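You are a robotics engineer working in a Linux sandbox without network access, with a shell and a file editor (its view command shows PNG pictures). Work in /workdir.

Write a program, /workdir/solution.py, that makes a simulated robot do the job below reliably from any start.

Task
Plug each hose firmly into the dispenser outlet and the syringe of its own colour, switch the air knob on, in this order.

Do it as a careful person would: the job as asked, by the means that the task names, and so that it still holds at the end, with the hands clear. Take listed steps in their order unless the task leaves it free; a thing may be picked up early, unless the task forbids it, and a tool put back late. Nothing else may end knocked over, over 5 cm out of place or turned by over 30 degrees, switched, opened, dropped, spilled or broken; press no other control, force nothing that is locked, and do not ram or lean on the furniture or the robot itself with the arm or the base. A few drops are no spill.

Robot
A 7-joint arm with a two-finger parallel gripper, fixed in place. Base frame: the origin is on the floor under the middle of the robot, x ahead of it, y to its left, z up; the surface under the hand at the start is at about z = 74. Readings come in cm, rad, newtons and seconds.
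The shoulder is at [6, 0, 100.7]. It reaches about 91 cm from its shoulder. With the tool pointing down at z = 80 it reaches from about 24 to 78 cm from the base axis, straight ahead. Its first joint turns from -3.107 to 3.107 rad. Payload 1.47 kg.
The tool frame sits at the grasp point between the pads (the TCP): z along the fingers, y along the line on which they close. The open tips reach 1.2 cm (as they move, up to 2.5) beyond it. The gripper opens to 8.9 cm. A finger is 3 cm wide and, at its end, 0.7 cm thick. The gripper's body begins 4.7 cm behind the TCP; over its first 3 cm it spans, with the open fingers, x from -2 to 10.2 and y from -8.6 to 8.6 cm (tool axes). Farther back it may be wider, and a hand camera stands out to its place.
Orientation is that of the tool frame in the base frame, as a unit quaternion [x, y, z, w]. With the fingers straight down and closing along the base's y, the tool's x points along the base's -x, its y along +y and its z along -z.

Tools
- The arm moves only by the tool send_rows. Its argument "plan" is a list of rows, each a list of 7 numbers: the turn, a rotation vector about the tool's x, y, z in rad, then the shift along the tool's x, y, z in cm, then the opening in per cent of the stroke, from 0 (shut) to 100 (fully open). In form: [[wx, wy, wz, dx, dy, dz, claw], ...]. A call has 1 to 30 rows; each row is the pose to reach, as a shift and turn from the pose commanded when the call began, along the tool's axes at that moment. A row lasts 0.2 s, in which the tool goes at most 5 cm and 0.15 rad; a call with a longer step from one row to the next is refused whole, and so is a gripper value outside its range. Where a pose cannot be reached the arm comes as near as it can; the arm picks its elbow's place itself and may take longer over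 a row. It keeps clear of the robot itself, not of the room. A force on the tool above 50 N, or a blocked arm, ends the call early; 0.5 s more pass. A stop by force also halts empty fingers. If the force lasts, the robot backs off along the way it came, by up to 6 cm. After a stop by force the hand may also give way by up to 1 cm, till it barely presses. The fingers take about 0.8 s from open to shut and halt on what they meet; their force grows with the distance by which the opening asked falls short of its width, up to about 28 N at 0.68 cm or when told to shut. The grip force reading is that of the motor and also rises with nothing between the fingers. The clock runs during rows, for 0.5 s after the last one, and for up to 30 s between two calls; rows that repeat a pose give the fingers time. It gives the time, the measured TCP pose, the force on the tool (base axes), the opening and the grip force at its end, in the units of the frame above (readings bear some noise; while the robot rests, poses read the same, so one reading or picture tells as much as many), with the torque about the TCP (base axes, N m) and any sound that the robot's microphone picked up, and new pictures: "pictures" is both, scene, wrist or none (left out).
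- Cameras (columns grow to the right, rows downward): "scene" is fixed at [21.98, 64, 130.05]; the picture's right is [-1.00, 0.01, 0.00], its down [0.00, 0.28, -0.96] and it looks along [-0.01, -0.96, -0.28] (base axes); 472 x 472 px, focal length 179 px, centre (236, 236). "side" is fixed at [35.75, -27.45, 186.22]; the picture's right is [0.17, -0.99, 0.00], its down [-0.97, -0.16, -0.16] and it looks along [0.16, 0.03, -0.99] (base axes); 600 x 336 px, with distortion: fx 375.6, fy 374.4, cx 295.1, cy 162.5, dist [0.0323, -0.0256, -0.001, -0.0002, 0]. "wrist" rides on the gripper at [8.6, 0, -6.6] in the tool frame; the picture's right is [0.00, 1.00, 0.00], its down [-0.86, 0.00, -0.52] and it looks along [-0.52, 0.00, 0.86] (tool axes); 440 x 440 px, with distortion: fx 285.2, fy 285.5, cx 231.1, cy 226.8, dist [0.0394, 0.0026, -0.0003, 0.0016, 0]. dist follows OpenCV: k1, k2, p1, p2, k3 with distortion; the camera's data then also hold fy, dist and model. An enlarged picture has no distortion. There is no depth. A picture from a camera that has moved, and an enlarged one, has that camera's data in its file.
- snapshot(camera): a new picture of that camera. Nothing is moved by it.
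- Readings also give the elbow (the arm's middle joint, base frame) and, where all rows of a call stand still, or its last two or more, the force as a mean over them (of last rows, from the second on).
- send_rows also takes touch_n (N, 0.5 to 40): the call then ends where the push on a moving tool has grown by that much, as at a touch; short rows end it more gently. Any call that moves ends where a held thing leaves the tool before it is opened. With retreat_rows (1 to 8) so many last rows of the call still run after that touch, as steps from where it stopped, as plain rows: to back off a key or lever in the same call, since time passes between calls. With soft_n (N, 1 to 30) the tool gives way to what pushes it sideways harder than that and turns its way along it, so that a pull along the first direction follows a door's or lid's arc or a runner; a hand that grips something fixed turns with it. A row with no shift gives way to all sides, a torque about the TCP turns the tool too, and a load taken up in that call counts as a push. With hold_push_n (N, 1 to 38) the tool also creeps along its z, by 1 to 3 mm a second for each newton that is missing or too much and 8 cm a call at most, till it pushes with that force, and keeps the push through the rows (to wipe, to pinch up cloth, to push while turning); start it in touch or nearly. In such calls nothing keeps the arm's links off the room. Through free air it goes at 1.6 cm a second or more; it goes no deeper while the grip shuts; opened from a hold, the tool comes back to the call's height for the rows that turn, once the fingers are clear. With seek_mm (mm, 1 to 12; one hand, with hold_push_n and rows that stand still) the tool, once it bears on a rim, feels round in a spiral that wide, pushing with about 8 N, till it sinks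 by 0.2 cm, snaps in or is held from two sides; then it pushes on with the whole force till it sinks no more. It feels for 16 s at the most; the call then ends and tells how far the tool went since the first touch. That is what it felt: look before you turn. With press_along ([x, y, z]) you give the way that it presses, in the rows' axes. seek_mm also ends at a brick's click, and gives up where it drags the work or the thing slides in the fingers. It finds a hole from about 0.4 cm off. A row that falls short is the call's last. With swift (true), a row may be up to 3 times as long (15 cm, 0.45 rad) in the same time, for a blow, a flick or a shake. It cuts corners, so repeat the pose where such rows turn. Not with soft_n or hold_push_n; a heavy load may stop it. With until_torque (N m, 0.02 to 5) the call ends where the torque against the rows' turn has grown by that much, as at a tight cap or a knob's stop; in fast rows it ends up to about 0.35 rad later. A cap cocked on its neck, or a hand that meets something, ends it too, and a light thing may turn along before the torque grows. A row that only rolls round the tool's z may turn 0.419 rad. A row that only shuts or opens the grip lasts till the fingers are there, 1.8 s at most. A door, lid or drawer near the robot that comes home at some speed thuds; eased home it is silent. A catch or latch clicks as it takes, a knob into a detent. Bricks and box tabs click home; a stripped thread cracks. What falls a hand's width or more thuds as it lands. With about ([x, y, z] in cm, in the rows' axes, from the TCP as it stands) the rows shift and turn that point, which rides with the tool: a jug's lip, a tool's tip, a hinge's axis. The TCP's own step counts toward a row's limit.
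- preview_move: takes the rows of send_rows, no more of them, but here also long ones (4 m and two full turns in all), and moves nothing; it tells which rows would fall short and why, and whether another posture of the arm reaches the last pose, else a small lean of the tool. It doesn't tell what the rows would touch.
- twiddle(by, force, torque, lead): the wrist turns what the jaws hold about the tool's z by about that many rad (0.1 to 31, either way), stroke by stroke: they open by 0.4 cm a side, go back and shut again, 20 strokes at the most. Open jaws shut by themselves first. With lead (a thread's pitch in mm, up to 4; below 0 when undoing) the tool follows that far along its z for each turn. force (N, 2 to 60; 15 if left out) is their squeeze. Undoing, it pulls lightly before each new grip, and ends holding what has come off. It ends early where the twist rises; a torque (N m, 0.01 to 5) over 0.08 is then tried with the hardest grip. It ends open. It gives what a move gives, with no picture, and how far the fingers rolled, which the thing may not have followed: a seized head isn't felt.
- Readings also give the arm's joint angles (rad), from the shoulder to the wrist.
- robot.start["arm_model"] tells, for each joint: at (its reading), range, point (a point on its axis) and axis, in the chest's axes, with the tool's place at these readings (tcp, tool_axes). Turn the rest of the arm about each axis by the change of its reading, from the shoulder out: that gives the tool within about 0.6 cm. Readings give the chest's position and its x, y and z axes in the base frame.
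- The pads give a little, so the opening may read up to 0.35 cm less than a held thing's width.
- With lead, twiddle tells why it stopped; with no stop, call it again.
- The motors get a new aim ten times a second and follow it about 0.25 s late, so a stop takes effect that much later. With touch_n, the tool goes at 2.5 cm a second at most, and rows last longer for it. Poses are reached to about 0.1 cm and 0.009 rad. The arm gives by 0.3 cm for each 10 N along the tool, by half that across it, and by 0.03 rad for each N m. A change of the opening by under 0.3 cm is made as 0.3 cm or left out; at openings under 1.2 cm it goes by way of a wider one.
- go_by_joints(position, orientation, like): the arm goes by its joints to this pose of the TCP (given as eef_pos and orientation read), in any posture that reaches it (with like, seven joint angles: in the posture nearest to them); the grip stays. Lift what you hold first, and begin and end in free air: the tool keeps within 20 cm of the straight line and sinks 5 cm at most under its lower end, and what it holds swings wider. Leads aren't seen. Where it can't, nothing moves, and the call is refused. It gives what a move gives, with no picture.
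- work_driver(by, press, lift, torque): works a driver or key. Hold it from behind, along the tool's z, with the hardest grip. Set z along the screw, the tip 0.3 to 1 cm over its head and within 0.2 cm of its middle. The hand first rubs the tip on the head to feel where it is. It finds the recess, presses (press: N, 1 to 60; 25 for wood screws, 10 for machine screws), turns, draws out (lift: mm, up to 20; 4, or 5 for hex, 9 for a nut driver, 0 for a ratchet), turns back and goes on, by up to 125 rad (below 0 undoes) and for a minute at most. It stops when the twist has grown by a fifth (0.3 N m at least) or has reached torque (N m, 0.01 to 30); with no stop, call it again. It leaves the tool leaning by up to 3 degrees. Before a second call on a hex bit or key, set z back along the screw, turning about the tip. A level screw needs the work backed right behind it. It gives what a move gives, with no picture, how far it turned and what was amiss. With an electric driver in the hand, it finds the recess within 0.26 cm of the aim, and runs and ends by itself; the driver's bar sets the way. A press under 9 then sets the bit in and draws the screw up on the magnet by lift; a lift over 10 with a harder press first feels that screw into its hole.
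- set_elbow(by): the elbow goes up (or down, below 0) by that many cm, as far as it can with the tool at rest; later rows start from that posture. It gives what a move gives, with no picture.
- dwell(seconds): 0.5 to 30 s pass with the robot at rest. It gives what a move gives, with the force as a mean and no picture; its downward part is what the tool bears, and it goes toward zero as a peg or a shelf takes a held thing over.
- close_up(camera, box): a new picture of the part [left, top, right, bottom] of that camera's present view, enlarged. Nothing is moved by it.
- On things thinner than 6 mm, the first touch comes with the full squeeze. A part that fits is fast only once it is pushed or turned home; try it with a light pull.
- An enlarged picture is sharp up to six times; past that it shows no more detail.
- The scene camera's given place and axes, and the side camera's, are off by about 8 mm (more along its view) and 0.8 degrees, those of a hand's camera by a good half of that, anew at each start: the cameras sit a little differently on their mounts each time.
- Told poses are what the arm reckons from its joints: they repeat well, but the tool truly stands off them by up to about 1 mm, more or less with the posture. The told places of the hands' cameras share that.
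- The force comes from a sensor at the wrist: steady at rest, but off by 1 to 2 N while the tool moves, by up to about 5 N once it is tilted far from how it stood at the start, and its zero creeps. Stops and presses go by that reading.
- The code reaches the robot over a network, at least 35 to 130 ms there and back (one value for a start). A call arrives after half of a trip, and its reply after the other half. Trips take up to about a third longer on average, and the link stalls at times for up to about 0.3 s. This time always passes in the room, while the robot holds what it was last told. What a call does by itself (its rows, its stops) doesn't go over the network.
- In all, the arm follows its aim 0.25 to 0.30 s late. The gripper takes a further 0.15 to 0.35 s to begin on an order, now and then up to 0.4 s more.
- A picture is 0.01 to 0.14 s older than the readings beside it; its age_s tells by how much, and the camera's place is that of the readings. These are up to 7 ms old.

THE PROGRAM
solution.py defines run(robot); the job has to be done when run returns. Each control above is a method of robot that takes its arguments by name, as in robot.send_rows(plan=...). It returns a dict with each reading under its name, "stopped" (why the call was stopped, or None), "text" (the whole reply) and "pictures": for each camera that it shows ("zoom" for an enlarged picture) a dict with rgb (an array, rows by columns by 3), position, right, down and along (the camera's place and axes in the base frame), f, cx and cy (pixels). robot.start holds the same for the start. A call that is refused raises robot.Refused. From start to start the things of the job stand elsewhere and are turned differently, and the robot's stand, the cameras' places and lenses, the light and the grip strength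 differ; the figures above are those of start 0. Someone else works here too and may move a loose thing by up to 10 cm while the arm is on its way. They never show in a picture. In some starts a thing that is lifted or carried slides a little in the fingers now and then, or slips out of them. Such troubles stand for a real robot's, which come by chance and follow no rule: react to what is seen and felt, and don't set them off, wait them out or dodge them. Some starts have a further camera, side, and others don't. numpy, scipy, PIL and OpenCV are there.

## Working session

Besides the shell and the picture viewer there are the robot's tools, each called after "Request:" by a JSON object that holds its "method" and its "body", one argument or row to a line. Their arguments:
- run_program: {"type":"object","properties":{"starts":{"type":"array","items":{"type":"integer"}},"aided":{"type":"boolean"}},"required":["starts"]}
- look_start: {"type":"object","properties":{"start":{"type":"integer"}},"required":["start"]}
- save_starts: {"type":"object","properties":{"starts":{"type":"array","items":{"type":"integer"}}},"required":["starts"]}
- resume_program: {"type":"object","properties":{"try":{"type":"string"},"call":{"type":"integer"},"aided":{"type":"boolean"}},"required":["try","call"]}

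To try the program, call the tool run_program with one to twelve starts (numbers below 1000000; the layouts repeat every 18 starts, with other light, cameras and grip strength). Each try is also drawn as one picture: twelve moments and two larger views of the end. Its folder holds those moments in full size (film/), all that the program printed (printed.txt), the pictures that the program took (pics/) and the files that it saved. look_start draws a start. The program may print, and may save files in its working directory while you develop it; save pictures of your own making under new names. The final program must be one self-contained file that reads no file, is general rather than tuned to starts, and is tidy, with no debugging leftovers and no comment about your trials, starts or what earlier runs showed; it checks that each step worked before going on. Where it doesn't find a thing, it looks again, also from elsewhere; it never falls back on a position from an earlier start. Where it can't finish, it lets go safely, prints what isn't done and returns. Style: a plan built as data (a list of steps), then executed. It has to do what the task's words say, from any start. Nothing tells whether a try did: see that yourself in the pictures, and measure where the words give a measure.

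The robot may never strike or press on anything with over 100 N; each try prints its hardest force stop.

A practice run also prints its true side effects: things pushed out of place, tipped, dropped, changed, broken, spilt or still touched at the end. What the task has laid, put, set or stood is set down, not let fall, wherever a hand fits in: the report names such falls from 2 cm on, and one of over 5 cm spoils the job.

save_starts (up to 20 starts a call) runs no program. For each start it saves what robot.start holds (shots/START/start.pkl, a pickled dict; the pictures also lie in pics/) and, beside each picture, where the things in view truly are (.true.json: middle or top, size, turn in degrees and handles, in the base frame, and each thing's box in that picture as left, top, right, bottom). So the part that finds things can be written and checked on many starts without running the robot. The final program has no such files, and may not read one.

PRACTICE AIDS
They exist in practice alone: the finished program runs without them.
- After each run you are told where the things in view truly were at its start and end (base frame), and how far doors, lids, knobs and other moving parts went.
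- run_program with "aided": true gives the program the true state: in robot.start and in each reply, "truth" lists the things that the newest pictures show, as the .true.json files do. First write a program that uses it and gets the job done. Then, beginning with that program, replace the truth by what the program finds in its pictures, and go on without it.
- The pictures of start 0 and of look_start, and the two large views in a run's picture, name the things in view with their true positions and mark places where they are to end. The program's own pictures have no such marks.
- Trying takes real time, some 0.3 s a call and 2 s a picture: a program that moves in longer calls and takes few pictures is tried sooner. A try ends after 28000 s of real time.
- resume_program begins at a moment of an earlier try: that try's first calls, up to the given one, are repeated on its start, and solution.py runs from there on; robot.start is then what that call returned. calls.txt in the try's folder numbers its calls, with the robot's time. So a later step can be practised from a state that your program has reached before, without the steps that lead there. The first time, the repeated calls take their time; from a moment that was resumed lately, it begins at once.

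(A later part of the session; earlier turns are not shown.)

```bash
cd /workdir && sed -n 1,420p src/d_job.py
```

```text
# ---------------------------------------------------------------------------- the job

class Job:
    """The steps of the work. Each raises Failed unless it has seen or felt that it worked."""

    # Hand heading, hand pitch and distance of the views that measure the holes.
    OUTLET_VIEWS = [(140, -10, 30), (-140, -10, 30), (-170, -35, 23), (110, -5, 24), (-110, -5, 24),
                    (-165, -15, 26), (165, -15, 26)]
    SYRINGE_VIEWS = [(-170, -25, 20), (-90, 30, 24), (0, 31, 22), (0, 5, 30), (130, 0, 24),
                     (0, 55, 22), (-45, 55, 24), (-130, -15, 22), (30, 50, 24), (-170, -38, 28)]
    PLUG_VIEWS = {'outlet': [(0, 31, 24), (30, 38, 24), (-30, 38, 24)],
                  'syringe': [(-170, -38, 20), (-150, -38, 20), (-178, -30, 24)]}
    CANOPY_VIEWS = [(-80, 55, 36), (0, 5, 36), (40, 45, 38), (-30, 40, 42), (30, 31, 42)]
    # Camera places over the bench (x, y from the end's usual area, height) and hand pitches for finding plugs.
    SEARCH_VIEWS = [(-15, 0, 42, 31), (-6, -9, 38, 31), (-9, 14, 42, 31), (-22, 0, 36, 50), (-15, 0, 55, 31), (2, -5, 40, 15)]
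    # Aims across a socket, tried in turn while the pin lands on the rim.
    AIMS = [(0, 0), (0, 0), (0, 0.25), (0, -0.25), (0.25, 0), (-0.25, 0), (0, 0.45), (0, -0.45)]
    # The pushes on a plug as it is held and from behind, and the least depth of a pin in its hole at such a push.
    PUSHES = (5, 10, 14, 18, 22, 25, 28, 31, 33)
    PUSHES_BEHIND = (8, 15, 22, 27, 31, 35, 38, 41)
    ENTRY = {14: 0.08, 18: 0.17}
    # Doubt in the pose of a held plug, along and about its axes.
    STEADY = np.array([0.3, 0.05, 0.002, 0.002, 0.002, 0.002])
    SLID = np.array([0.4, 0.05, 0.25, 0.1, 0.01, 0.01])
    SWUNG = np.array([0.4, 0.05, 0.25, 0.1, 0.1, 0.01])
    SEATED = np.array([0.4, 0.08, 0.08, 0.3, 0.04, 0.04])
    # The widest gap under a plug that counts as home.
    FLUSH = 0.22

    def __init__(self, robot):
        self.arm = Arm(robot)
        self.eye = Eye(self.arm)
        self.bench = self.pilot = None
        self.held = None        # the pose of the plug in the fingers, in the tool frame
        self.match = 0.0        # how well that pose fitted the picture when the plug was taken
        self.taken_at = None    # where the hand took it
        self.tried = []         # the grips that the hand has set out for
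        self.air_on = False

    # -- finding the station

    def overview(self, bearing):
        arm = self.arm
        spot = arm.chain.shoulder * [1, 1, 0] + 52 * towards(bearing) + TABLE * UP
        pose = self.eye.aimed(spot, 55, attitude(bearing, 40 * DEG))
        posture = arm.chain.posture(pose)
        if posture is None:
            raise Failed('the arm cannot look over the bench')
        if not arm.swing(pose, posture):
            arm.move(pose)
        return self.eye.look()

    def find_station(self):
        """Look round for the dispenser's knob and the three syringes."""
        arm, views = self.arm, []
        arm.move(arm.pose + max(0.0, TABLE + 44 - arm.pose.p[2]) * UP)
        bearing = arm.chain.bearing(arm.pose.p)
        for turn in (0, 35, -35, 70, -60):
            views.append(self.overview(bearing + turn * DEG))
            self.eye.balance(views[-1])
            knobs = find_knobs(views[-1])
            if knobs:
                bearing = arm.chain.bearing(views[-1].on_level(knobs[0][0], TABLE + 11))
                break
        views = views[-1:]
        for turn in (-12, -30, 6, 24, -45):
            views.append(self.overview(bearing + turn * DEG))
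            if len(views) == 2:
                self.eye.balance(views[-1])
            knobs = triangulate([(view, knob) for view in views for knob, _ in find_knobs(view)])
            holes = {colour: [hole for hole in self.holes_in(views, colour) if knobs and hole[2] > knobs[0][2] - 2]
                     for colour in COLOURS}
            syringes = row_of_three(holes)
            note('station', turn, knobs[:1], syringes)  # DEV
            if syringes:
                self.bench = Bench(knobs[0], syringes, arm.chain.shoulder)
                self.pilot = Pilot(arm, self.bench)
                return
        raise Failed('the dispenser and the syringes were not found')

    @staticmethod
    def holes_in(views, colour):
        return triangulate([(view, pixel) for view in views for pixel in find_holes(view, colour)[:6]])

    def view_from(self, points, heading, pitch, distance, margin=3.0):
        """A picture of points from that side, or None where the arm cannot get there."""
        pose = self.eye.aimed(np.reshape(points, (-1, 3)).mean(0), distance, self.bench.attitude(heading * DEG, pitch * DEG), above=0.15)
        if not (self.pilot.admits(pose, self.arm.width, 2.0) and self.pilot.reaches(pose, self.arm.width)):
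            note('   no view', heading, pitch, distance)  # DEV
            return None
        self.pilot.go(pose)
        return self.eye.look(points, margin)

    def views_of(self, points, places, most=6):
        return list(itertools.islice(filter(None, (self.view_from(points, *place) for place in places)), most))

    def measure_holes(self):
        """Find the outlets, then fit the six holes and the camera's mount to views from all sides."""
        bench = self.bench
        panel = bench.frame([[bench.front, y, TABLE + 4.5] for y in (-10, 6)])
        views = self.views_of(panel, self.OUTLET_VIEWS)
        outlets = row_of_three({colour: [hole for hole in self.holes_in(views, colour)
                                         if hole[2] < bench.knob[2] and np.linalg.norm(hole - bench.knob) < 20]
                                for colour in COLOURS})
        if outlets is None:
            raise Failed('the outlets were not found')
        bench.sockets += [Socket('outlet', colour, hole) for colour, hole in outlets.items()]
        views += self.views_of([socket.hole for socket in bench.of('syringe')], self.SYRINGE_VIEWS)
        found = {(view, colour): find_holes(view, colour) for view in views for colour in COLOURS}
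        holes = np.array([socket.hole for socket in bench.sockets])
        for tolerance in (2.0, 0.15):
            sightings = []
            for view, (index, socket) in itertools.product(views, enumerate(bench.sockets)):
                facing = unit(holes[index] - view.camera.p) @ bench.way_in(socket)
                near = [pixel for pixel in found[view, socket.colour]
                        if np.linalg.norm(pixel - view.project(holes[index])) < tolerance * view.scale(holes[index])]
                sightings += [(view, index, pixel) for pixel in near[:1] if facing > 0.3]
            counts = np.bincount([index for _, index, _ in sightings], minlength=len(holes))
            if counts.min() < 2:
                raise Failed('not every hole could be measured')
            self.eye.mount, holes, misses = adjust(sightings, holes)
            note('adjust', counts, self.eye.mount[:3], self.eye.mount[3:] / DEG, 'miss', np.round([np.median(misses), misses.max()], 3))  # DEV
        for socket, hole in zip(bench.sockets, holes):
            socket.hole = hole
        bench.settle()
        self.measure_knob()
        note('holes', bench.heading / DEG, bench.knob, '\n', bench.frame.local(holes).T)  # DEV
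        pickle.dump((self.eye.mount, self.eye.gain, bench.knob, [(s.kind, s.colour, s.hole) for s in bench.sockets]), open('cal.pkl', 'wb'))  # DEV

    def measure_knob(self):
        """Place the knob's top exactly, from two sides."""
        sightings = []
        for place in ((0, 18, 22), (0, 44, 22), (50, 20, 24), (-50, 20, 24)):
            view = self.view_from(self.bench.knob, *place, margin=5.0)
            sightings += [(view, knob) for knob, _ in find_knobs(view)[:1]] if view else []
            found = triangulate(sightings)
            if found:
                self.bench.knob = found[0]
                self.bench.settle()
                return
        raise Failed('the knob could not be measured')

    # -- finding and freeing plugs

    def look_down(self, x, y, height, pitch=31):
        """A picture of the table from that place over the bench, or None where the arm cannot get there."""
        for back in (0, 5, 10):
            axes = self.bench.attitude(0, (pitch + back) * DEG)
            pose = Pose(self.bench.frame([x - back, y, TABLE + height]) - axes @ self.eye.seat.p, axes)
            if self.pilot.admits(pose, STROKE, 2.0):
                self.pilot.go(pose)
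                self.arm.open_to(STROKE)
                return self.bench.hide(self.eye.look())
        return None

    def locate(self, socket):
        """The loose plug that belongs into socket (None where none lies in sight), and a view of the table there."""
        bench, partner = self.bench, self.bench.partner(socket)
        own, other = [np.mean([bench.frame.local(s.hole)[1] for s in bench.of(kind)]) for kind in (socket.kind, partner.kind)]
        side, sights = np.sign(own - other), []
        for view in filter(None, (self.look_down(x, own + (8 - y) * side, *rest) for x, y, *rest in self.SEARCH_VIEWS)):
            plugs = find_plugs(view, socket.colour)
            plug = max(plugs, key=lambda plug: side * bench.frame.local(plug.p)[1], default=None)
            if plug and (partner.plugged or len(plugs) > 1 or side * (bench.frame.local(plug.p)[1] - (own + other) / 2) > 0):
                return plug, view
            sights.append((plug, view))
        if not sights:
            raise Failed('the arm cannot look at the table')
        return max(sights, key=lambda sight: (sight[0] is not None, sight[1].mask(socket.colour).sum()))

    def survey(self, socket):
        """Find where the hoses of the other syringes hang."""
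        bench = self.bench
        colours = [other.colour for other in bench.of('syringe') if other.plugged and other.colour != socket.colour]
        area = np.array([other.hole for other in bench.sockets]) * [1, 1, 0] + (TABLE + 9) * UP - 9 * bench.frame.R[:, 0]
        views = self.views_of(area, [(*place, 30.0) for place in self.CANOPY_VIEWS], 3) if colours else []
        self.pilot.canopy = Canopy(bench, views, colours)
        if colours: cv2.imwrite(f'canopy_{int(self.arm.clock):04d}.png', cv2.resize(np.uint8(np.clip(self.pilot.canopy.top[::-1, ::-1] - TABLE, 0, 25) * 10), None, fx=4, fy=4, interpolation=0))  # DEV

    def has_room(self, grip, margin=0.25):
        """Whether the hand can come down to grip, with that margin to the dispenser and the rack."""
        pose = grip.pose()
        return (self.bench.gap(pose(hand_points(grip.opening)), self.bench.boxes()) > margin
                and self.pilot.admits(pose, grip.opening, 0.25)
                and self.pilot.passable([pose, pose + 3 * UP, self.hover(pose)], grip.opening, 0.5)
                and self.pilot.reaches(self.hover(pose), grip.opening))

    def is_free(self, grip, tangle):
        """Whether grip takes nothing else with it, and has not come to nothing twice already."""
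        return sum(grip.resembles(other) for other in self.tried) < 2 and tangle.spares(grip)

    def ready(self, socket, plug, pitch, margin=0.25):
        """Whether the hand has room to take a plug that lies so, and to lift it towards socket."""
        grip = plug_grip(plug, STYLES[socket.kind], pitch)
        pose = grip.pose()
        aloft = socket.hole * [1, 1, 0] + self.pilot.HIGH * UP - 10 * self.bench.frame.R[:, 0]
        return (not self.pilot.canopy.covers(np.linspace(plug.p + 4 * UP, aloft, 40))
                and not self.pilot.snags([self.hover(pose), pose], grip.opening, depth=10.1) and self.has_room(grip, margin))

    def pitch_for(self, socket, plug, view):
        """The best pitch at which to take plug to socket as it lies, or None."""
        style, tangle = STYLES[socket.kind], Tangle(view, plug)
        return next((pitch for pitch in style.pick_pitches
                     if self.is_free(plug_grip(plug, style, pitch), tangle) and self.ready(socket, plug, pitch)), None)

    @staticmethod
    def hover(pose):
        return pose + 11 * unit(0.3 * UP - pose.R[:, 2])

    def in_front(self, plug):
        """Whether the plug lies where its hose cannot run behind the syringes."""
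        local, columns = self.bench.frame.local(plug.p), np.array(self.bench.columns)
        return local[0] < self.bench.front - 3.5 or local[1] > columns[:, 1, 1].max() + 6

    def unthread(self, rank):
        """Bring the plug for a syringe out in front of the rack."""
        self.free(self.bench.ranked('syringe')[rank], to_take=False)

    def free(self, socket, to_take=True):
        """Shift the plug for socket until it lies in front and ready to be taken.

        Gives its pose, the pitch at which to take it and a close view of it.
        """
        crossed = 0
        for _ in range(14):
            self.survey(socket)
            plug, view = self.locate(socket)
            if plug: note(self.arm.clock, 'free', socket, self.bench.frame.local(plug.p), round(wrap(heading_of(plug.R[:, 0]) - self.bench.heading) / DEG), self.in_front(plug), to_take and [(self.is_free(plug_grip(plug, STYLES[socket.kind], p), Tangle(view, plug)), bool(self.ready(socket, plug, p))) for p in STYLES[socket.kind].pick_pitches])  # DEV
            try:
                if plug is None:
                    moved = self.draw_out(socket, view)
                elif not self.in_front(plug):
                    moved = self.shift(socket, plug, view) or self.shift_other_end(socket, plug)
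                elif not to_take:
                    return None
                elif socket.kind == 'syringe' and crossed < 3 and self.uncross(socket, view):
                    moved, crossed = True, crossed + 1
                else:
                    close = self.bench.hide(self.eye.look(plug.p, margin=4.0))
                    plug = fit_resting([close], socket.colour, plug)
                    pitch = self.pitch_for(socket, plug, view)
                    if pitch is not None:
                        return plug, pitch, close
                    moved = self.shift(socket, plug, view) or self.shift_other_end(socket, plug)
                if not moved:
                    raise Failed(f'the {socket.colour} hose cannot be reached')
            except Mishap:
                note('   mishap', repr(__import__('sys').exc_info()[1]))  # DEV
                self.let_go()
        raise Failed(f'the {socket.colour} plug could not be laid free')

    def uncross(self, socket, view):
        """Bring a plug to the front whose hose lies over the one for socket, and would be wound round it."""
        bench = self.bench
        hose = bench.frame.local(view.on_level(np.argwhere(view.mask(socket.colour))[:, ::-1], TABLE + HOSE / 2))
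        for other in bench.of('syringe'):
            for plug in find_plugs(view, other.colour) if other is not socket and not other.plugged else []:
                local = bench.frame.local(plug.p)
                gaps = np.linalg.norm(hose - local, axis=1)
                if gaps.min() > 14 or hose[gaps.argmin(), 0] > local[0] + 1:
                    continue
                if (self.ends_on_top(view, plug, other.colour, socket.colour)
                        and self.shift(other, plug, view, behind=hose[gaps < gaps.min() + 10, 0].min() - 5)):
                    return True
        return False

    def ends_on_top(self, view, plug, colour, other):
        """Whether the hose of plug lies over the other one where the two cross nearest to plug."""
        meetings, seen = find_meetings(view, colour, other), []
        for point in sorted(meetings, key=lambda point: np.linalg.norm(point - plug.p)):
            if any(np.linalg.norm(point - middle) < 4 for middle in seen):
                continue
            seen.append(point)
            close = self.bench.hide(self.eye.look(point, margin=9.0))
            over, under = [[np.linalg.norm(crossing - plug.p) for crossing in find_crossings(close, *pair)]
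                           for pair in ((other, colour), (colour, other))]
            note('   crossings', colour, other, self.bench.frame.local(plug.p), self.bench.frame.local(point), np.array(over), np.array(under))  # DEV
            if over or under:
                return min(over, default=np.inf) < min(under, default=np.inf)
        return False

    def grips_on_hose(self, socket, view, end):
        partner = self.bench.partner(socket)
        return hose_grips([(point, heading) for point, heading in find_hose(view, socket.colour)
                           if not (partner.plugged and np.linalg.norm(point - partner.hole) < 13)], end)

    def shift(self, socket, plug, view, behind=np.inf):
        """Draw plug onto open table, if possible no farther in than behind. False where there is no way to."""
        tangle = Tangle(view, plug)

        def goals(grip):
            near = np.linalg.norm(grip.spot - plug.p) < 7
            return self.resting_places(socket, plug, grip, tangle, behind) if near else self.pulls(plug.p, grip)

        return self.drag(spare_grips(plug) + self.grips_on_hose(socket, view, plug.p), goals, tangle)

    def shift_other_end(self, socket, plug):
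        """Pull plug along by the far end of its hose."""
        partner = self.bench.partner(socket)
        end, view = (None, None) if partner.plugged else self.locate(partner)
        if end is None:
            return False
        grips = spare_grips(end) + self.grips_on_hose(socket, view, end.p)
        grips.sort(key=lambda grip: np.linalg.norm(grip.spot - plug.p) // 6)
        return self.drag(grips, lambda grip: self.pulls(plug.p, grip), Tangle(view, end))

    def draw_out(self, socket, view):
        """Pull at a hose whose plug is hidden or does not lie on the table."""
        unseen = lying(socket.hole, 0.0)
        note('   draw out', socket)  # DEV
        return self.drag(self.grips_on_hose(socket, view, unseen.p), lambda grip: self.pulls(unseen.p, grip), Tangle(view, unseen))

    def drag(self, grips, goals, tangle):
        """Take the first of grips that serves, and lay what it holds at one of its goals."""
        arm, pilot = self.arm, self.pilot
        for grip in grips:
            start = grip.pose()
            if not self.is_free(grip, tangle) or pilot.snags([self.hover(start), start], grip.opening) or not self.has_room(grip):
                continue
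            for route in filter(None, (self.drag_route(grip, goal) for goal in itertools.islice(goals(grip), 8))):
                note('   shift', self.bench.frame.local(grip.spot), round(wrap(grip.heading - self.bench.heading) / DEG), round(grip.pitch / DEG), grip.thickness, grip.height, self.bench.frame.local(route[-1].p) - self.bench.frame.local(start.p), len(route))  # DEV
                self.tried.append(grip)
                arm.open_to(grip.opening)
                pilot.go(self.hover(start))
                self.take(grip)
                arm.move(*route[1:-1], pace=1.0, touch_n=9)
                arm.slide(route[-1] + 0.1 * UP, pace=0.5, touch_n=3)
                self.let_go()
                return True
        return False

    def drag_route(self, grip, goal):
        """A free way for the hand from grip to goal, or None."""
        bench, start = self.bench, grip.pose()
        depth = bench.frame.local(grip.spot)[0] - bench.front
        out = start + 0.7 * UP - max(0.0, depth + 6) * bench.frame.R[:, 0]
        detours = [[start + bench.frame.R @ [-depth - far, side, 4]] for far in (14, 18, 22) for side in (0, 6)]
        if self.pilot.admits(goal, grip.opening, 0.5):
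            for detour in [[]] + detours * bool(self.pilot.canopy.top.any()):
                route = [start, start + 0.7 * UP, out, out + 2 * UP, *detour, goal + 3 * UP, goal]
                if not self.pilot.snags(route, grip.opening) and self.pilot.passable(route[:-1], grip.opening, 0.5):
                    return route
        return None

    def pulls(self, end, grip):
        """Where the hand may stop when it pulls the distant end of a hose along."""
        bench = self.bench
        away = bench.frame.R.T @ unit(grip.spot - end)
        for depth, pull in itertools.product((16, 13), (11, 6, 0) if self.pilot.canopy.top.any() else (4, 0)):
            shift = np.array([min(bench.front - depth - bench.frame.local(grip.spot)[0], 0), pull * away[1], 0])
            if np.linalg.norm(shift) > 3:
                yield grip.pose() + bench.frame.R @ shift

    def resting_places(self, socket, plug, grip, tangle, behind):
        """Where the hand may end when it shifts a plug with that grip, the best place first."""
        bench, style, partner = self.bench, STYLES[socket.kind], self.bench.partner(socket)
        spot, by_hose, places = bench.frame.local(grip.spot), grip.thickness == HOSE, []
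        turn = 0.0 if by_hose else np.clip(wrap(bench.heading + style.rest_heading - heading_of(plug.R[:, 0])), -1.0, 1.0)
        others = tangle.all & ~tangle.view.mask(socket.colour)
        patch = np.array([[x, y, -0.5] for x in np.arange(-3, 3.1, 0.25) for y in np.arange(-3.2, 3.3, 0.25)])
        trail = np.array([[x, y, -0.5] for x in np.arange(-13, -3, 0.25) for y in np.arange(-2, 2.1, 0.25)])
        lane = bench.frame.local(socket.hole)[1] - 6 if socket.kind == 'syringe' and partner.plugged else np.inf
        for x, y in itertools.product(bench.front - np.arange(7, 22, 1.5), np.arange(min(0, lane - spot[1]) - 7.5, 8, 1.5)):
            shift = bench.frame.R @ [x - spot[0], y, 0]
            motion = Pose(grip.spot + shift, spin(turn * UP)) * Pose(-grip.spot, np.eye(3))
            laid = motion * plug
            local = bench.frame.local(laid.p)
            taut = partner.plugged and np.linalg.norm(laid.p - partner.hole) > max(42, np.linalg.norm(plug.p - partner.hole))
            if np.linalg.norm(shift) > 2.5 and not taut and local[0] < bench.front - 6.5:
                crowding = 3 * tangle.share(others, laid(patch)) + tangle.view.sample(tangle.plugs, laid(trail)).mean()
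                pushing = max(0.0, -shift @ plug.R[:, 0]) / 4 + (max(0.0, shift @ plug.R[:, 0]) if by_hose else 0.0)
                misplaced = 8 * max(0.0, local[0] - behind) + max(0.0, local[1] - lane)
                places.append((100 * crowding + 0.3 * np.linalg.norm(shift) + pushing + misplaced, motion))
        motions = [motion for _, motion in sorted(places, key=lambda pair: pair[0])[:100]]
        if socket.kind == 'syringe' and not partner.plugged:
            yield from (motion * grip.pose() for motion in motions if self.pilot.admits(motion * grip.pose(), grip.opening, 1.2))
        for pitch, trailing in [(pitch, True) for pitch in style.pick_pitches] + [(style.pick_pitches[0], False)]:
            for motion in motions:
                laid = motion * plug
                sprung = lying(laid.p, heading_of(laid.p - plug([-14, 0, 0])), tilt_of(plug))
                if (not trailing or self.ready(socket, sprung, pitch, 0.6)) and self.ready(socket, laid, pitch, 1.2):
                    yield motion * grip.pose()

    # -- taking and leaving

    def take(self, grip):
        """From the hover over a grip: come down, shut the fingers and check what they hold."""
        arm, pose = self.arm, grip.pose()
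        arm.open_to(grip.opening)
        arm.move(pose + 3 * UP)
        arm.slide(pose - (grip.thickness == HOSE) * 0.15 * UP, pace=0.45, touch_n=3)
        note('   down', arm.pose.p - pose.p, arm.force)  # DEV
        if arm.pose.p[2] > pose.p[2] + 0.35:
            self.tried.append(grip)
            raise Mishap('the fingers came down on something')
        if arm.stopped:
            arm.nudge(0.04 * UP)
        arm.open_to(0)
        self.taken_at = arm.pose
        note('   width', arm.width)  # DEV
        if not grip.thickness - 0.35 < arm.width < grip.thickness + 0.45:
            raise Mishap('the fingers did not get a clean hold')

    def let_go(self):
        """Open the fingers and lift them clear."""
        self.held = self.taken_at = None
        self.arm.open_to(3.2)
        self.arm.slide(self.arm.pose + 3 * UP, pace=1.0)

    def pick(self, socket):
        """Take the plug for socket off the table."""
        plug, pitch, close = self.free(socket)
        style = STYLES[socket.kind]
        grip = plug_grip(plug, style, pitch)
        self.tried.append(grip)
        if not self.pilot.reaches(self.hover(grip.pose()), self.arm.width):
            self.arm.open_to(grip.opening)
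        self.pilot.go(self.hover(grip.pose()))
```

```bash
cd /workdir && sed -n 420,830p src/d_job.py
```

```text
        self.pilot.go(self.hover(grip.pose()))
        view = self.bench.hide(self.eye.look(plug.p, margin=6.0))
        near = [pose for pose in find_plugs(view, socket.colour) if np.linalg.norm(pose.p - plug.p) < 2.5]
        if not near:
            raise Mishap('the plug is no longer where it was')
        note('   relook', near[0].p - plug.p, near[0].R[:, 0] @ plug.R[:, 0], [(t['centre'], t['yaw']) for t in self.eye.truth or [] if t['name'] == socket.colour + ' hose plug'], near[0].p, heading_of(near[0].R[:, 0]) / DEG - 90)  # DEV
        plug = fit_resting([close, view], socket.colour, near[0])
        grip = plug_grip(plug, style, pitch)
        narrow = replace(grip, opening=grip.opening - 0.3)
        if not (Tangle(view, plug).spares(narrow) and self.has_room(narrow)):
            self.tried += 2 * [plug_grip(plug, style, other) for other in style.pick_pitches]
            raise Mishap('the plug does not lie free')
        self.take(grip)
        self.held = self.between_pads(self.arm.pose.inverse() * plug)
        self.held, self.match = self.fit_held(self.view_of_hand(socket.colour), socket.colour, self.held, self.STEADY)
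        if self.match < 0.92:
            raise Mishap('the plug does not sit as it should')

    def put_back(self):
        """Lay a held plug down where it was taken, and free the hand."""
        arm = self.arm
        try:
            if self.held is not None and arm.width > 0.2:
                if np.linalg.norm(arm.pose.p - self.taken_at.p) > 4:
                    self.carry(self.taken_at + 3 * UP)
                arm.slide(self.taken_at, pace=0.5, touch_n=3)
        except Mishap:
            note('   put back:', repr(__import__('sys').exc_info()[1]))  # DEV
            self.lower()
        self.let_go()

    def lower(self):
        """Take the hand back from the sockets and down until it meets something."""
        arm, bench = self.arm, self.bench
        back = max(0.0, bench.frame.local(arm.pose.p)[0] - bench.front + 12)
        arm.slide(arm.pose + UP, arm.pose + UP - back * bench.frame.R[:, 0], pace=1.0, touch_n=12)
        lowest = arm.pose(hand_points(round(arm.width, 1)))[:, 2].min()
        arm.slide(arm.pose - (lowest - TABLE - 0.5) * UP, pace=0.5, touch_n=4)

    def ways(self, low, high):
        """Ways for a held plug from low over the table to high before a socket, the plainest first."""
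        bench, ways = self.bench, []
        turning = self.arm.chain.line(low, high, 100, 0.05)
        for back, rise in itertools.product((6, 10, 3), (3, 7)):
            before = high + bench.frame.R @ [-back, 0, rise if high.p[2] < TABLE + 12 else rise - 3]
            ways.append((abs(back - 6) + rise, [before]))
            for share, x, y, z in itertools.product((0.15, 0.5, 0.85), (-8, -4, 0, 4), (0, 5, 10), (-3, 2)):
                middle = Pose((low.p + before.p) / 2 + bench.frame.R @ [x, y, z], turning[int(share * len(turning))].R)
                ways.append((abs(back - 6) + rise + 3 + abs(x) + y + 6 * abs(share - 0.5), [middle, before]))
        return [[low, *way, high] for _, way in sorted(ways, key=lambda pair: pair[0])]

    def carry(self, goal):
        """Bring the held plug to goal, by a way in front of the dispenser and the rack."""
        arm = self.arm
        start = arm.pose + max(0.0, TABLE + 5.5 - arm.pose.p[2]) * UP
        if np.linalg.norm(goal.p - self.taken_at.p) < 4:
            routes = [way[::-1] for way in self.ways(goal, start)]
        else:
            routes = self.ways(start, goal)
        for margin, route in itertools.product((1.2, 0.5), routes):
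            if self.pilot.passable(route, arm.width, margin, self.held):
                note('   carry', routes.index(route), [self.bench.frame.local(p.p) for p in route])  # DEV
                return arm.move(*route, pace=2.0, turn=0.08)
        raise Mishap('there is no free way for the plug')

    @staticmethod
    def between_pads(held):
        """The nearest pose of a plug that two flat pads allow."""
        return Pose(held.p * [1, 0, 1], aligning(held.R[:, 0], unit(held.R[:, 0] * [1, 0, 1])) @ held.R)

    def view_of_hand(self, colour):
        """A picture of the held plug, with the fingers blanked out."""
        view = self.eye.look((self.arm.pose * self.held)(np.vstack([PLUG_BODY, PLUG_PIN])), margin=0.9)
        width = self.arm.width
        finger = corners((-1.6, width / 2 - 0.1, -3), (1.6, 2.5, reach_of_fingers(width)))
        for side in (1, -1):
            view.hidden |= view.outline(self.eye.hand_in(view)(finger * [1, side, 1]))
        view.hidden |= view.image.max(2) < 25
        view.fill_glare(colour, 1.2 * view.scale(self.arm.pose(self.held.p)))
        return view

    def fit_held(self, view, colour, guess, spread):
        hand = self.eye.hand_in(view)
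        pose, match = fit_plug(view, colour, hand * guess, spread)
        change = (hand * self.held).inverse() * pose  # DEV
        note('   inspect', change.p, spin_of(change.R) / DEG, round(match, 3), self.arm.width, 'tip', change([TIP, 0, 0]) - [TIP, 0, 0])  # DEV
        pickle.dump((view.image.astype(np.float16), view.focal, view.centre, view.camera.p, view.camera.R, (hand * self.held).p, (hand * self.held).R, pose.p, pose.R, colour, self.arm.width, hand.p, hand.R), open(f'hand_{int(self.arm.clock):04d}.pkl', 'wb'))  # DEV
        return self.between_pads(hand.inverse() * pose), match

    def inspect(self, colour):
        """How the plug sits in the fingers now: as it was taken, or as it is seen to have slid."""
        if self.arm.width < 1.3:
            raise Mishap('the plug has slipped out')
        view = self.view_of_hand(colour)
        held, match = self.fit_held(view, colour, self.held, self.STEADY)
        if np.linalg.norm(held.p - self.held.p) < 0.07 and match > self.match - 0.025:
            return self.held
        rolls = (0.0,) if self.arm.width > 1.64 else (0.5, 0.25, -0.25)
        guess = held
        for spread, pitches in ((self.SLID, (0,)), (self.SWUNG, (0, -0.2, 0.2))):
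            fits = [self.fit_held(view, colour, guess.varied(np.array([0, 0, 0, roll, pitch, 0])), spread)
                    for roll in rolls for pitch in pitches]
            held, match = max(fits, key=lambda fit: fit[1])
            if match > self.match - 0.015:
                break
        strayed = np.linalg.norm(held([TIP, 0, 0]) - self.held([TIP, 0, 0]))
        if match < 0.93 or abs(self.held.local(held.p)[2]) > 0.6 or strayed > 0.75:
            raise Mishap('the plug has slid too far in the fingers')
        return held

    # -- plugging in

    def lined_up(self, socket, held, gap, aim=(0, 0)):
        """The hand's pose that has the pin in line with socket, that far before it."""
        style, way = STYLES[socket.kind], self.bench.way_in(socket)
        axes = self.bench.attitude(style.heading, style.pitch)
        axes = aligning(axes @ held.R[:, 0], way) @ axes
        target = socket.hole - gap * way + self.bench.seated(socket).R @ [0, *aim]
        return Pose(target - axes @ held([TIP, 0, 0]), axes)

    def bear(self, way, force, tip, start, zero, yielding):
        """One step towards pushing tip with that force along way, with the hand turned as at start.

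        Across way, the hand either yields to what it feels or keeps to the line that it started on.
        """
        arm = self.arm
        lacking, lever, drift = -force * way - (arm.force - zero), arm.pose.R @ tip, np.zeros(3)
        if not yielding:
            lacking, drift = (lacking @ way) * way, np.cross(way, np.cross(arm.pose(tip) - start(tip), way))
        give = -arm.chain.compliance(arm.joints) @ np.r_[lacking, np.cross(lever / 100, lacking)]
        righting = 0.6 * spin_of(start.R @ arm.pose.R.T)
        arm.nudge(100 * give[:3] - np.cross(righting, lever) - drift, give[3:] + righting)
        note('     ', force, self.bench.frame.R.T @ (arm.force - zero), self.bench.frame.R.T @ (arm.pose(tip) - self.dbg), arm.width)  # DEV
        return arm.pose(tip)

    def rock(self, way, reach):
        """Go to and fro across way, which frees a pin that is cocked in its hole."""
        arm = self.arm
        across = reach * unit(np.cross(way, arm.pose.R[:, 1]))
        arm.send([arm.pose + np.sin(phase) * across for phase in np.linspace(0, 2 * np.pi, 13)[1:]] + [arm.pose] * 2)

    def push(self, way, tip, forces, travel, entering):
        """Feel forward, then push harder step by step.

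        Gives 'home' once the plug has snapped in and holds a light pull, 'rim' where the pin finds no
        hole and 'stiff' where the fingers slip or the forces run out. It ends with no load on the hand.
        """
        arm, outcome = self.arm, 'stiff'
        arm.nudge()
        zero, start, aimed = arm.force, arm.pose, arm.pose(tip)
        arm.sounds = ''
        for _ in range(7):
            if (zero - arm.force) @ way > 1.8:
                break
            arm.nudge(0.17 * way)
        else:
            return 'rim'
        touch = arm.pose(tip)
        note('      touch', self.bench.frame.R.T @ (arm.force - zero), self.bench.frame.R.T @ (touch - self.dbg))  # DEV
        for force in forces:
            point = self.bear(way, force, tip, start, zero, yielding=entering)
            if not entering and force > 28 and 'snap' not in arm.sounds and not arm.stopped:
                self.rock(way, 0.35 if force < 33 else 0.6)
                note('      rocked', self.bench.frame.R.T @ (arm.force - zero), self.bench.frame.R.T @ (arm.pose(tip) - self.dbg), arm.width)  # DEV
            depth, astray = (point - touch) @ way, np.linalg.norm(np.cross(point - aimed, way))
            if force == 10:
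                aimed = point
            if 'snap' in arm.sounds:
                outcome = 'home'
            elif entering and (depth < self.ENTRY.get(force, -np.inf) or astray > (0.45 if force <= 10 else 0.36)
                               or arm.width < 1.3):
                outcome = 'rim'
            if outcome != 'stiff' or depth > travel or astray > 0.7 or arm.stopped:
                break
        for force in (force - 3, 4, 0) if outcome == 'home' else (4, 0):
            self.bear(way, force, tip, start, zero, yielding=entering or force < 10)
        if 'snap' not in arm.sounds:
            return outcome
        for force in (-4, 0):
            self.bear(way, force, tip, start, zero, yielding=True)
        return 'stiff' if 'pop' in arm.sounds else 'home'

    def insert(self, socket):
        """Push the held plug into socket and let go of it."""
        arm, way = self.arm, self.bench.way_in(socket)
        self.dbg = socket.hole  # DEV
        self.carry(self.lined_up(socket, self.held, 2.5))
        for aim in self.AIMS:
            held = self.inspect(socket.colour)
            pose = self.lined_up(socket, held, 0.3, aim)
            if not self.pilot.admits(pose + 0.8 * way, arm.width, 0.0):
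                raise Mishap('the hand has no room at the socket')
            arm.move(pose - 0.8 * way, pose, pace=0.8, turn=0.05)
            arm.nudge(pose.p - arm.pose.p)
            firm = np.linalg.norm(held.p - self.held.p) < 0.3
            outcome = self.push(way, held([TIP, 0, 0]), self.PUSHES if firm else self.PUSHES[:4], 0.65, entering=True)
            note(arm.clock, 'insert', socket, aim, outcome)  # DEV
            if outcome != 'rim':
                break
            arm.move(arm.pose - 2.5 * way, pace=0.5)
        else:
            raise Mishap('the pin does not find the hole')
        self.held = self.taken_at = None
        socket.state = 'home' if outcome == 'home' else 'started'
        arm.open_to(3.2)

    def push_from_behind(self, socket):
        """Take the ferrule of a plug that is part way in, and push on the plug's shoulder. Gives the outcome."""
        arm, style, way = self.arm, STYLES[socket.kind], self.bench.way_in(socket)
        axes = self.bench.attitude(style.heading, style.shoulder_pitch)
        corner = axes @ [PAD, 0, reach_of_fingers(0.8)]
        past = unit(axes[:, 2] - (axes[:, 2] @ way) * way)
        beside = Pose(socket.hole - (BODY - 1.05) * way + 0.1 * past - corner, axes)
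        if np.linalg.norm(beside.p - arm.pose.p) > 3:
            self.pilot.go(self.hover(beside))
            arm.open_to(3.2)
            arm.move(beside - 4 * axes[:, 2])
        arm.move(beside, pace=0.8, turn=0.06)
        for back in (1.8, 1.45):
            pose = beside - back * way
            arm.move(pose, pace=0.8)
            arm.nudge(pose.p - arm.pose.p)
            arm.open_to(0)
            note('   ferrule', arm.width)  # DEV
            if arm.width > 0.5:
                break
            arm.open_to(3.2)
        else:
            return 'rim'
        self.dbg = socket.hole  # DEV
        outcome = self.push(way, arm.pose.local(socket.hole), self.PUSHES_BEHIND, 1.0, entering=False)
        note(arm.clock, 'behind', socket, outcome)  # DEV
        arm.open_to(3.2)
        if outcome == 'home':
            socket.state = 'home'
        return outcome

    def withdraw(self):
        """Back the open fingers away from a plug."""
        arm = self.arm
        arm.slide(arm.pose - 4 * arm.pose.R[:, 2], arm.pose + 10 * unit(0.4 * UP - arm.pose.R[:, 2]), pace=1.5)

    def examine(self, socket, pressed=False):
        """Look at socket, and correct its state where the pictures show the plug standing off or absent.

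        A plug that was not heard to snap in counts as home only if it is flush and was pressed with full force.
        """
        seated, gaps = self.bench.seated(socket), []
        for place in self.PLUG_VIEWS[socket.kind]:
            view = self.view_from(seated.p, *place)
            if view is None:
                continue
            view.hide_hose(socket.colour, seated.p)
            view.hidden |= view.outline(seated(corners((1.0, -2.0, -2.0), (4.0, 2.0, 2.0)))) | (view.image.max(2) < 25)
            fits = [fit_plug(view, socket.colour, seated.varied(np.array([-0.1, 0, 0, roll, 0, 0])), self.SEATED) for roll in (0, 0.5)]
            pose, match = max(fits, key=lambda fit: fit[1])
            note('   gap', socket, seated.local(pose.p), round(match, 2))  # DEV
            pickle.dump((view.image.astype(np.float16), view.focal, view.centre, view.camera.p, view.camera.R, seated.p, seated.R, pose.p, pose.R, socket.colour, 0), open(f'gap_{int(self.arm.clock):04d}.pkl', 'wb'))  # DEV
            if match > 0.7:
                gaps.append(-seated.local(pose.p)[0])
                if gaps[-1] < self.FLUSH:
                    break
        if gaps:
            socket.state = 'home' if min(gaps) < self.FLUSH and (pressed or socket.state == 'home') else 'started'
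        elif self.bare(socket):
            socket.state = 'empty'

    def bare(self, socket):
        """Whether the hole of socket is to be seen."""
        for place in (self.OUTLET_VIEWS if socket.kind == 'outlet' else self.SYRINGE_VIEWS)[:3]:
            view = self.view_from(socket.hole, *place)
            for pixel in find_holes(view, socket.colour) if view else []:
                if np.linalg.norm(pixel - view.project(socket.hole)) < 0.3 * view.scale(socket.hole):
                    return True
        return False

    def plug_in(self, kind, rank):
        """Bring a plug of its colour home in a socket."""
        socket, reason = self.bench.ranked(kind)[rank], 'it stays short of home'
        for _ in range(10):
            if socket.state == 'home':
                return
            try:
                if socket.state == 'empty':
                    self.pick(socket)
                    self.insert(socket)
                pressed = socket.state == 'started' and self.push_from_behind(socket) == 'stiff'
                self.withdraw()
                if socket.state == 'started':
                    self.examine(socket, pressed)
            except Mishap as mishap:
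                note(self.arm.clock, 'MISHAP', mishap)  # DEV
                reason, was_there = str(mishap), np.linalg.norm(self.arm.pose.p - socket.hole) < 9
                self.put_back()
                if was_there:
                    self.examine(socket)
        if socket.state != 'home':
            raise Failed(f'no plug is in the {socket}: {reason}')

    def check_plugs(self):
        """Look at all six plugs and put right those that are not home."""
        for _ in range(3):
            for socket in self.bench.sockets:
                self.examine(socket)
            if all(socket.state == 'home' for socket in self.bench.sockets):
                return
            for kind, rank in itertools.product(STYLES, range(len(COLOURS))):
                self.plug_in(kind, rank)

    # -- the air

    def turn_left(self):
        """The clockwise turn that the white bar on the knob still lacks to point at ON."""
        knob = self.bench.knob
        for place in ((0, 31, 22), (30, 31, 26), (-30, 25, 26)):
            view = self.view_from(knob, *place)
            if view is None:
                continue
            top = view.outline([knob + 1.4 * towards(angle) for angle in np.arange(0, 6.3, 0.2)])
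            light = view.image.min(2)
            bright = top & (light > (np.percentile(light[top], 99) + np.median(light[top])) / 2)
            bar = view.on_level(max(blobs(bright, 1), key=len, default=np.zeros((3, 2))), knob[2])
            _, extents, axes = np.linalg.svd(bar - bar.mean(0), full_matrices=False)
            if extents[0] > 2.5 * extents[1] and np.linalg.norm(bar.mean(0) - knob) > 0.3:
                heading = heading_of(axes[0] * np.sign(axes[0] @ (bar.mean(0) - knob)))
                return wrap(heading - self.bench.heading - self.bench.ON)
        raise Failed('the bar on the knob is not to be seen')

    def switch_on(self):
        """Turn the knob clockwise until its bar points at ON."""
        arm, bench = self.arm, self.bench
        loose = [str(socket) for socket in bench.sockets if socket.state != 'home']
        if loose:
            raise Failed('the air stays off, for no plug is home in the ' + ', '.join(loose))
        left = self.turn_left()
        for _ in range(4):
            pose = Pose(bench.knob + (reach_of_fingers(3.0) - 1.0) * UP, bench.attitude(left / 2, 0))
            self.pilot.go(pose + 5 * UP)
            arm.open_to(5.0)
            arm.move(pose, pace=0.5, touch_n=4)
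            arm.open_to(0)
            note('   knob width', arm.width, arm.force, left / DEG)  # DEV
            arm.slide(Pose(arm.pose.p, spin(-(left + 3 * DEG) * UP) @ arm.pose.R), turn=0.06, until_torque=1.0)
            note('   turned', arm.reply['ft_torque'], arm.force, arm.stopped)  # DEV
            arm.open_to(5.0)
            arm.move(arm.pose + 5 * UP, pace=1.5)
            left = self.turn_left()
            note('   left', left / DEG)  # DEV
            if left < 4 * DEG:
                self.air_on = True
                return
        raise Failed('the knob does not reach ON')

    def stand_clear(self):
        self.pilot.go(self.pilot.hub() + 8 * UP)


# ---------------------------------------------------------------------------- the plan

@dataclass(frozen=True)
class Step:
    aim: str
    action: object
    arguments: tuple = ()
    vital: bool = False     # nothing after it can be done without it


def make_plan():
    ranks = list(enumerate(('first', 'second', 'third')))
    return [Step('find the dispenser and the syringes', Job.find_station, vital=True),
            Step('measure the holes and the knob', Job.measure_holes, vital=True),
            *[Step(f'bring the plug for the {name} syringe to the front', Job.unthread, (rank,)) for rank, name in ranks],
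            *[Step(f'plug the {name} {kind}', Job.plug_in, (kind, rank)) for kind in STYLES for rank, name in ranks],
            Step('check all plugs', Job.check_plugs),
            Step('switch the air on', Job.switch_on),
            Step('take the hand clear', Job.stand_clear)]


def perform(job, step):
    """Do one step, again after a mishap. Gives None, or why it could not be done."""
    for _ in range(3):
        try:
            return step.action(job, *step.arguments)
        except Failed as failure:
            note(job.arm.clock, 'FAILED', step.aim, failure)  # DEV
            reason = failure
        with suppress(Failed):
            job.put_back()
        if not isinstance(reason, Mishap):
            break
    return reason


def run(robot):
    job, plan, undone = Job(robot), make_plan(), []
    for index, step in enumerate(plan):
        reason = perform(job, step)
        if reason is not None:
            undone.append(f'{step.aim} ({reason})')
            if step.vital:
                undone += [later.aim for later in plan[index + 1:]]
                break
    if not job.air_on:
        print('Not done:', *undone, sep='\n  ')
```

```bash
cd /workdir && ls runs | tail -40; grep -H -i -E "mishap|FAILED|put back" runs/03[3-5]_*/log.txt | sed 's/runs\///' | cut -c1-200; cat t42.py | head -40; cat offp.py
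```

```text
022_start22
022_start27
022_start29
022_start31
023_start18
023_start19
023_start20
023_start21
023_start23
023_start49
024_start21
025_start21
026_start21
027_start21
028_start21
029_start49
030_start25
030_start26
030_start28
030_start30
030_start32
030_start33
030_start34
030_start35
031_start28
032_start33
033_start46
033_start51
034_start36
034_start47
034_start67
034_start69
035_start37
035_start38
035_start39
035_start40
035_start41
035_start42
035_start45
035_start87
033_start46/log.txt:101.8 MISHAP the plug has slid too far in the fingers
033_start46/log.txt:309.9 MISHAP the plug has slid too far in the fingers
033_start46/log.txt:443.4 MISHAP the push was stopped: stopped in row 3: the force on the tool passed its limit at 50 N (the readings are from after the stop); the commanded pose is now the measured o
033_start51/log.txt:443.5 MISHAP the push was stopped: stopped in row 3: the force on the tool passed its limit at 50 N (the readings are from after the stop); the commanded pose is now the measured o
033_start51/log.txt:   put back: Mishap('the move was stopped: stopped in row 5: the held thing left the tool; the commanded pose is now the measured one')
033_start51/log.txt:   mishap Mishap('the fingers did not get a clean hold')
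033_start51/log.txt:   mishap Mishap('the fingers came down on something')
033_start51/log.txt:   mishap Mishap('the fingers came down on something')
033_start51/log.txt:   mishap Mishap('the fingers did not get a clean hold')
033_start51/log.txt:   mishap Mishap('the fingers came down on something')
033_start51/log.txt:   mishap Mishap('the fingers came down on something')
033_start51/log.txt:   mishap Mishap('the fingers did not get a clean hold')
033_start51/log.txt:   mishap Mishap('the fingers came down on something')
033_start51/log.txt:   mishap Mishap('the fingers came down on something')
033_start51/log.txt:862.2 FAILED plug the first syringe the green plug could not be laid free
033_start51/log.txt:869.0 FAILED plug the second syringe the red hose cannot be reached
033_start51/log.txt:992.5 FAILED check all plugs the green hose cannot be reached
033_start51/log.txt:995.8 FAILED switch the air on the air stays off, for no plug is home in the red syringe, green syringe
034_start47/log.txt:   mishap Mishap('the fingers came down on something')
034_start69/log.txt:417.4 MISHAP the arm fell short
035_start37/log.txt:102.4 FAILED bring the plug for the second syringe to the front the red hose cannot be reached
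035_start37/log.txt:   mishap Mishap('the fingers did not get a clean hold')
035_start37/log.txt:   mishap Mishap('the fingers came down on something')
035_start37/log.txt:   mishap Mishap('the fingers came down on something')
035_start37/log.txt:464.7 MISHAP the plug does not lie free
035_start37/log.txt:   mishap Mishap('the fingers came down on something')
035_start37/log.txt:   mishap Mishap('the fingers came down on something')
035_start37/log.txt:   mishap Mishap('the fingers came down on something')
035_start37/log.txt:   mishap Mishap('the fingers did not get a clean hold')
035_start37/log.txt:   mishap Mishap('the fingers came down on something')
035_start40/log.txt:   mishap Mishap("the move was stopped: stopped in row 14: the force on the tool changed by as much as was asked; the commanded pose now lies on the row's line, as far along as the
035_start87/log.txt:359.6 MISHAP the plug has slid too far in the fingers
035_start87/log.txt:525.4 MISHAP the plug does not lie free
035_start87/log.txt:572.9 MISHAP the plug does not lie free
import json,sys,glob,re
from PIL import Image
exec(open('offp.py').read())
np.set_printoptions(precision=1,suppress=True,linewidth=200)
def loadv(f,job):
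    d=json.load(open(f[:-4]+'.json')); d['rgb']=np.array(Image.open(f).convert('RGB')); return job.bench.hide(View(d,job.eye.mount,job.eye.gain))
def pics(d):
    calls=[l.split() for l in open(d+'/calls.txt') if re.match(r'\d+ ',l)]
    ts=[float(c[1]) for c in calls if c[3]=='close_up']; fs=sorted(glob.glob(d+'/pics/*zoom.png'),key=lambda f:int(f.split('/')[-1].split('_')[0]))
    return list(zip(ts[-len(fs):],fs))
if __name__=='__main__':
  for d in sorted(glob.glob('runs/03[034]_*')):
    n=int(d.split('start')[1])%18; job=mkjob(n,d+'/cal.pkl'); P=pics(d); t=None; k=0
    for l in open(d+'/log.txt'):
        m=re.match(r'([\d.]+) free',l)
        if m: t=float(m[1]); k=0
        m=re.match(r'\s+crossings (\w+) (\w+) \[(.*?)\] \[.*?\] (.*)',l)
        if m:
            k+=1; i=min(range(len(P)),key=lambda i:abs(P[i][0]-t-0.05))
            while json.load(open(P[i][1][:-4]+'.json'))['f']>300: i-=1
            while json.load(open(P[i+1][1][:-4]+'.json'))['f']<300: i+=1
            v=loadv(P[i+k][1],job); p=job.bench.frame(np.array(m[3].split(),float))
            new=[np.array([np.linalg.norm(c-p) for c in find_crossings(v,*pair)]) for pair in ((m[2],m[1]),(m[1],m[2]))]
            print(d[5:],t,P[i+k][1].split('/')[-1],m[1],m[2],m[4],'->',*new)
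import pickle, types
exec(open('src/a_base.py').read()); exec(open('src/b_vision.py').read()); exec(open('src/c_bench.py').read()); exec(open('src/d_job.py').read())
def note(*a): pass
class FakeRobot:
    class Refused(Exception): pass
    def __init__(s,n): s.start=pickle.load(open(f'shots/{n}/start.pkl','rb'))
def mkjob(n,cal):
    job=Job(FakeRobot(n))
    mount,gain,knob,socks=pickle.load(open(cal,'rb'))
    job.bench=Bench(knob,{c:h for k,c,h in socks if k=='syringe'},job.arm.chain.shoulder)
    job.bench.sockets+=[Socket(k,c,h) for k,c,h in socks if k=='outlet']
    job.bench.settle(); job.pilot=Pilot(job.arm,job.bench); job.eye.mount=mount; job.eye.gain=gain
    return job
```

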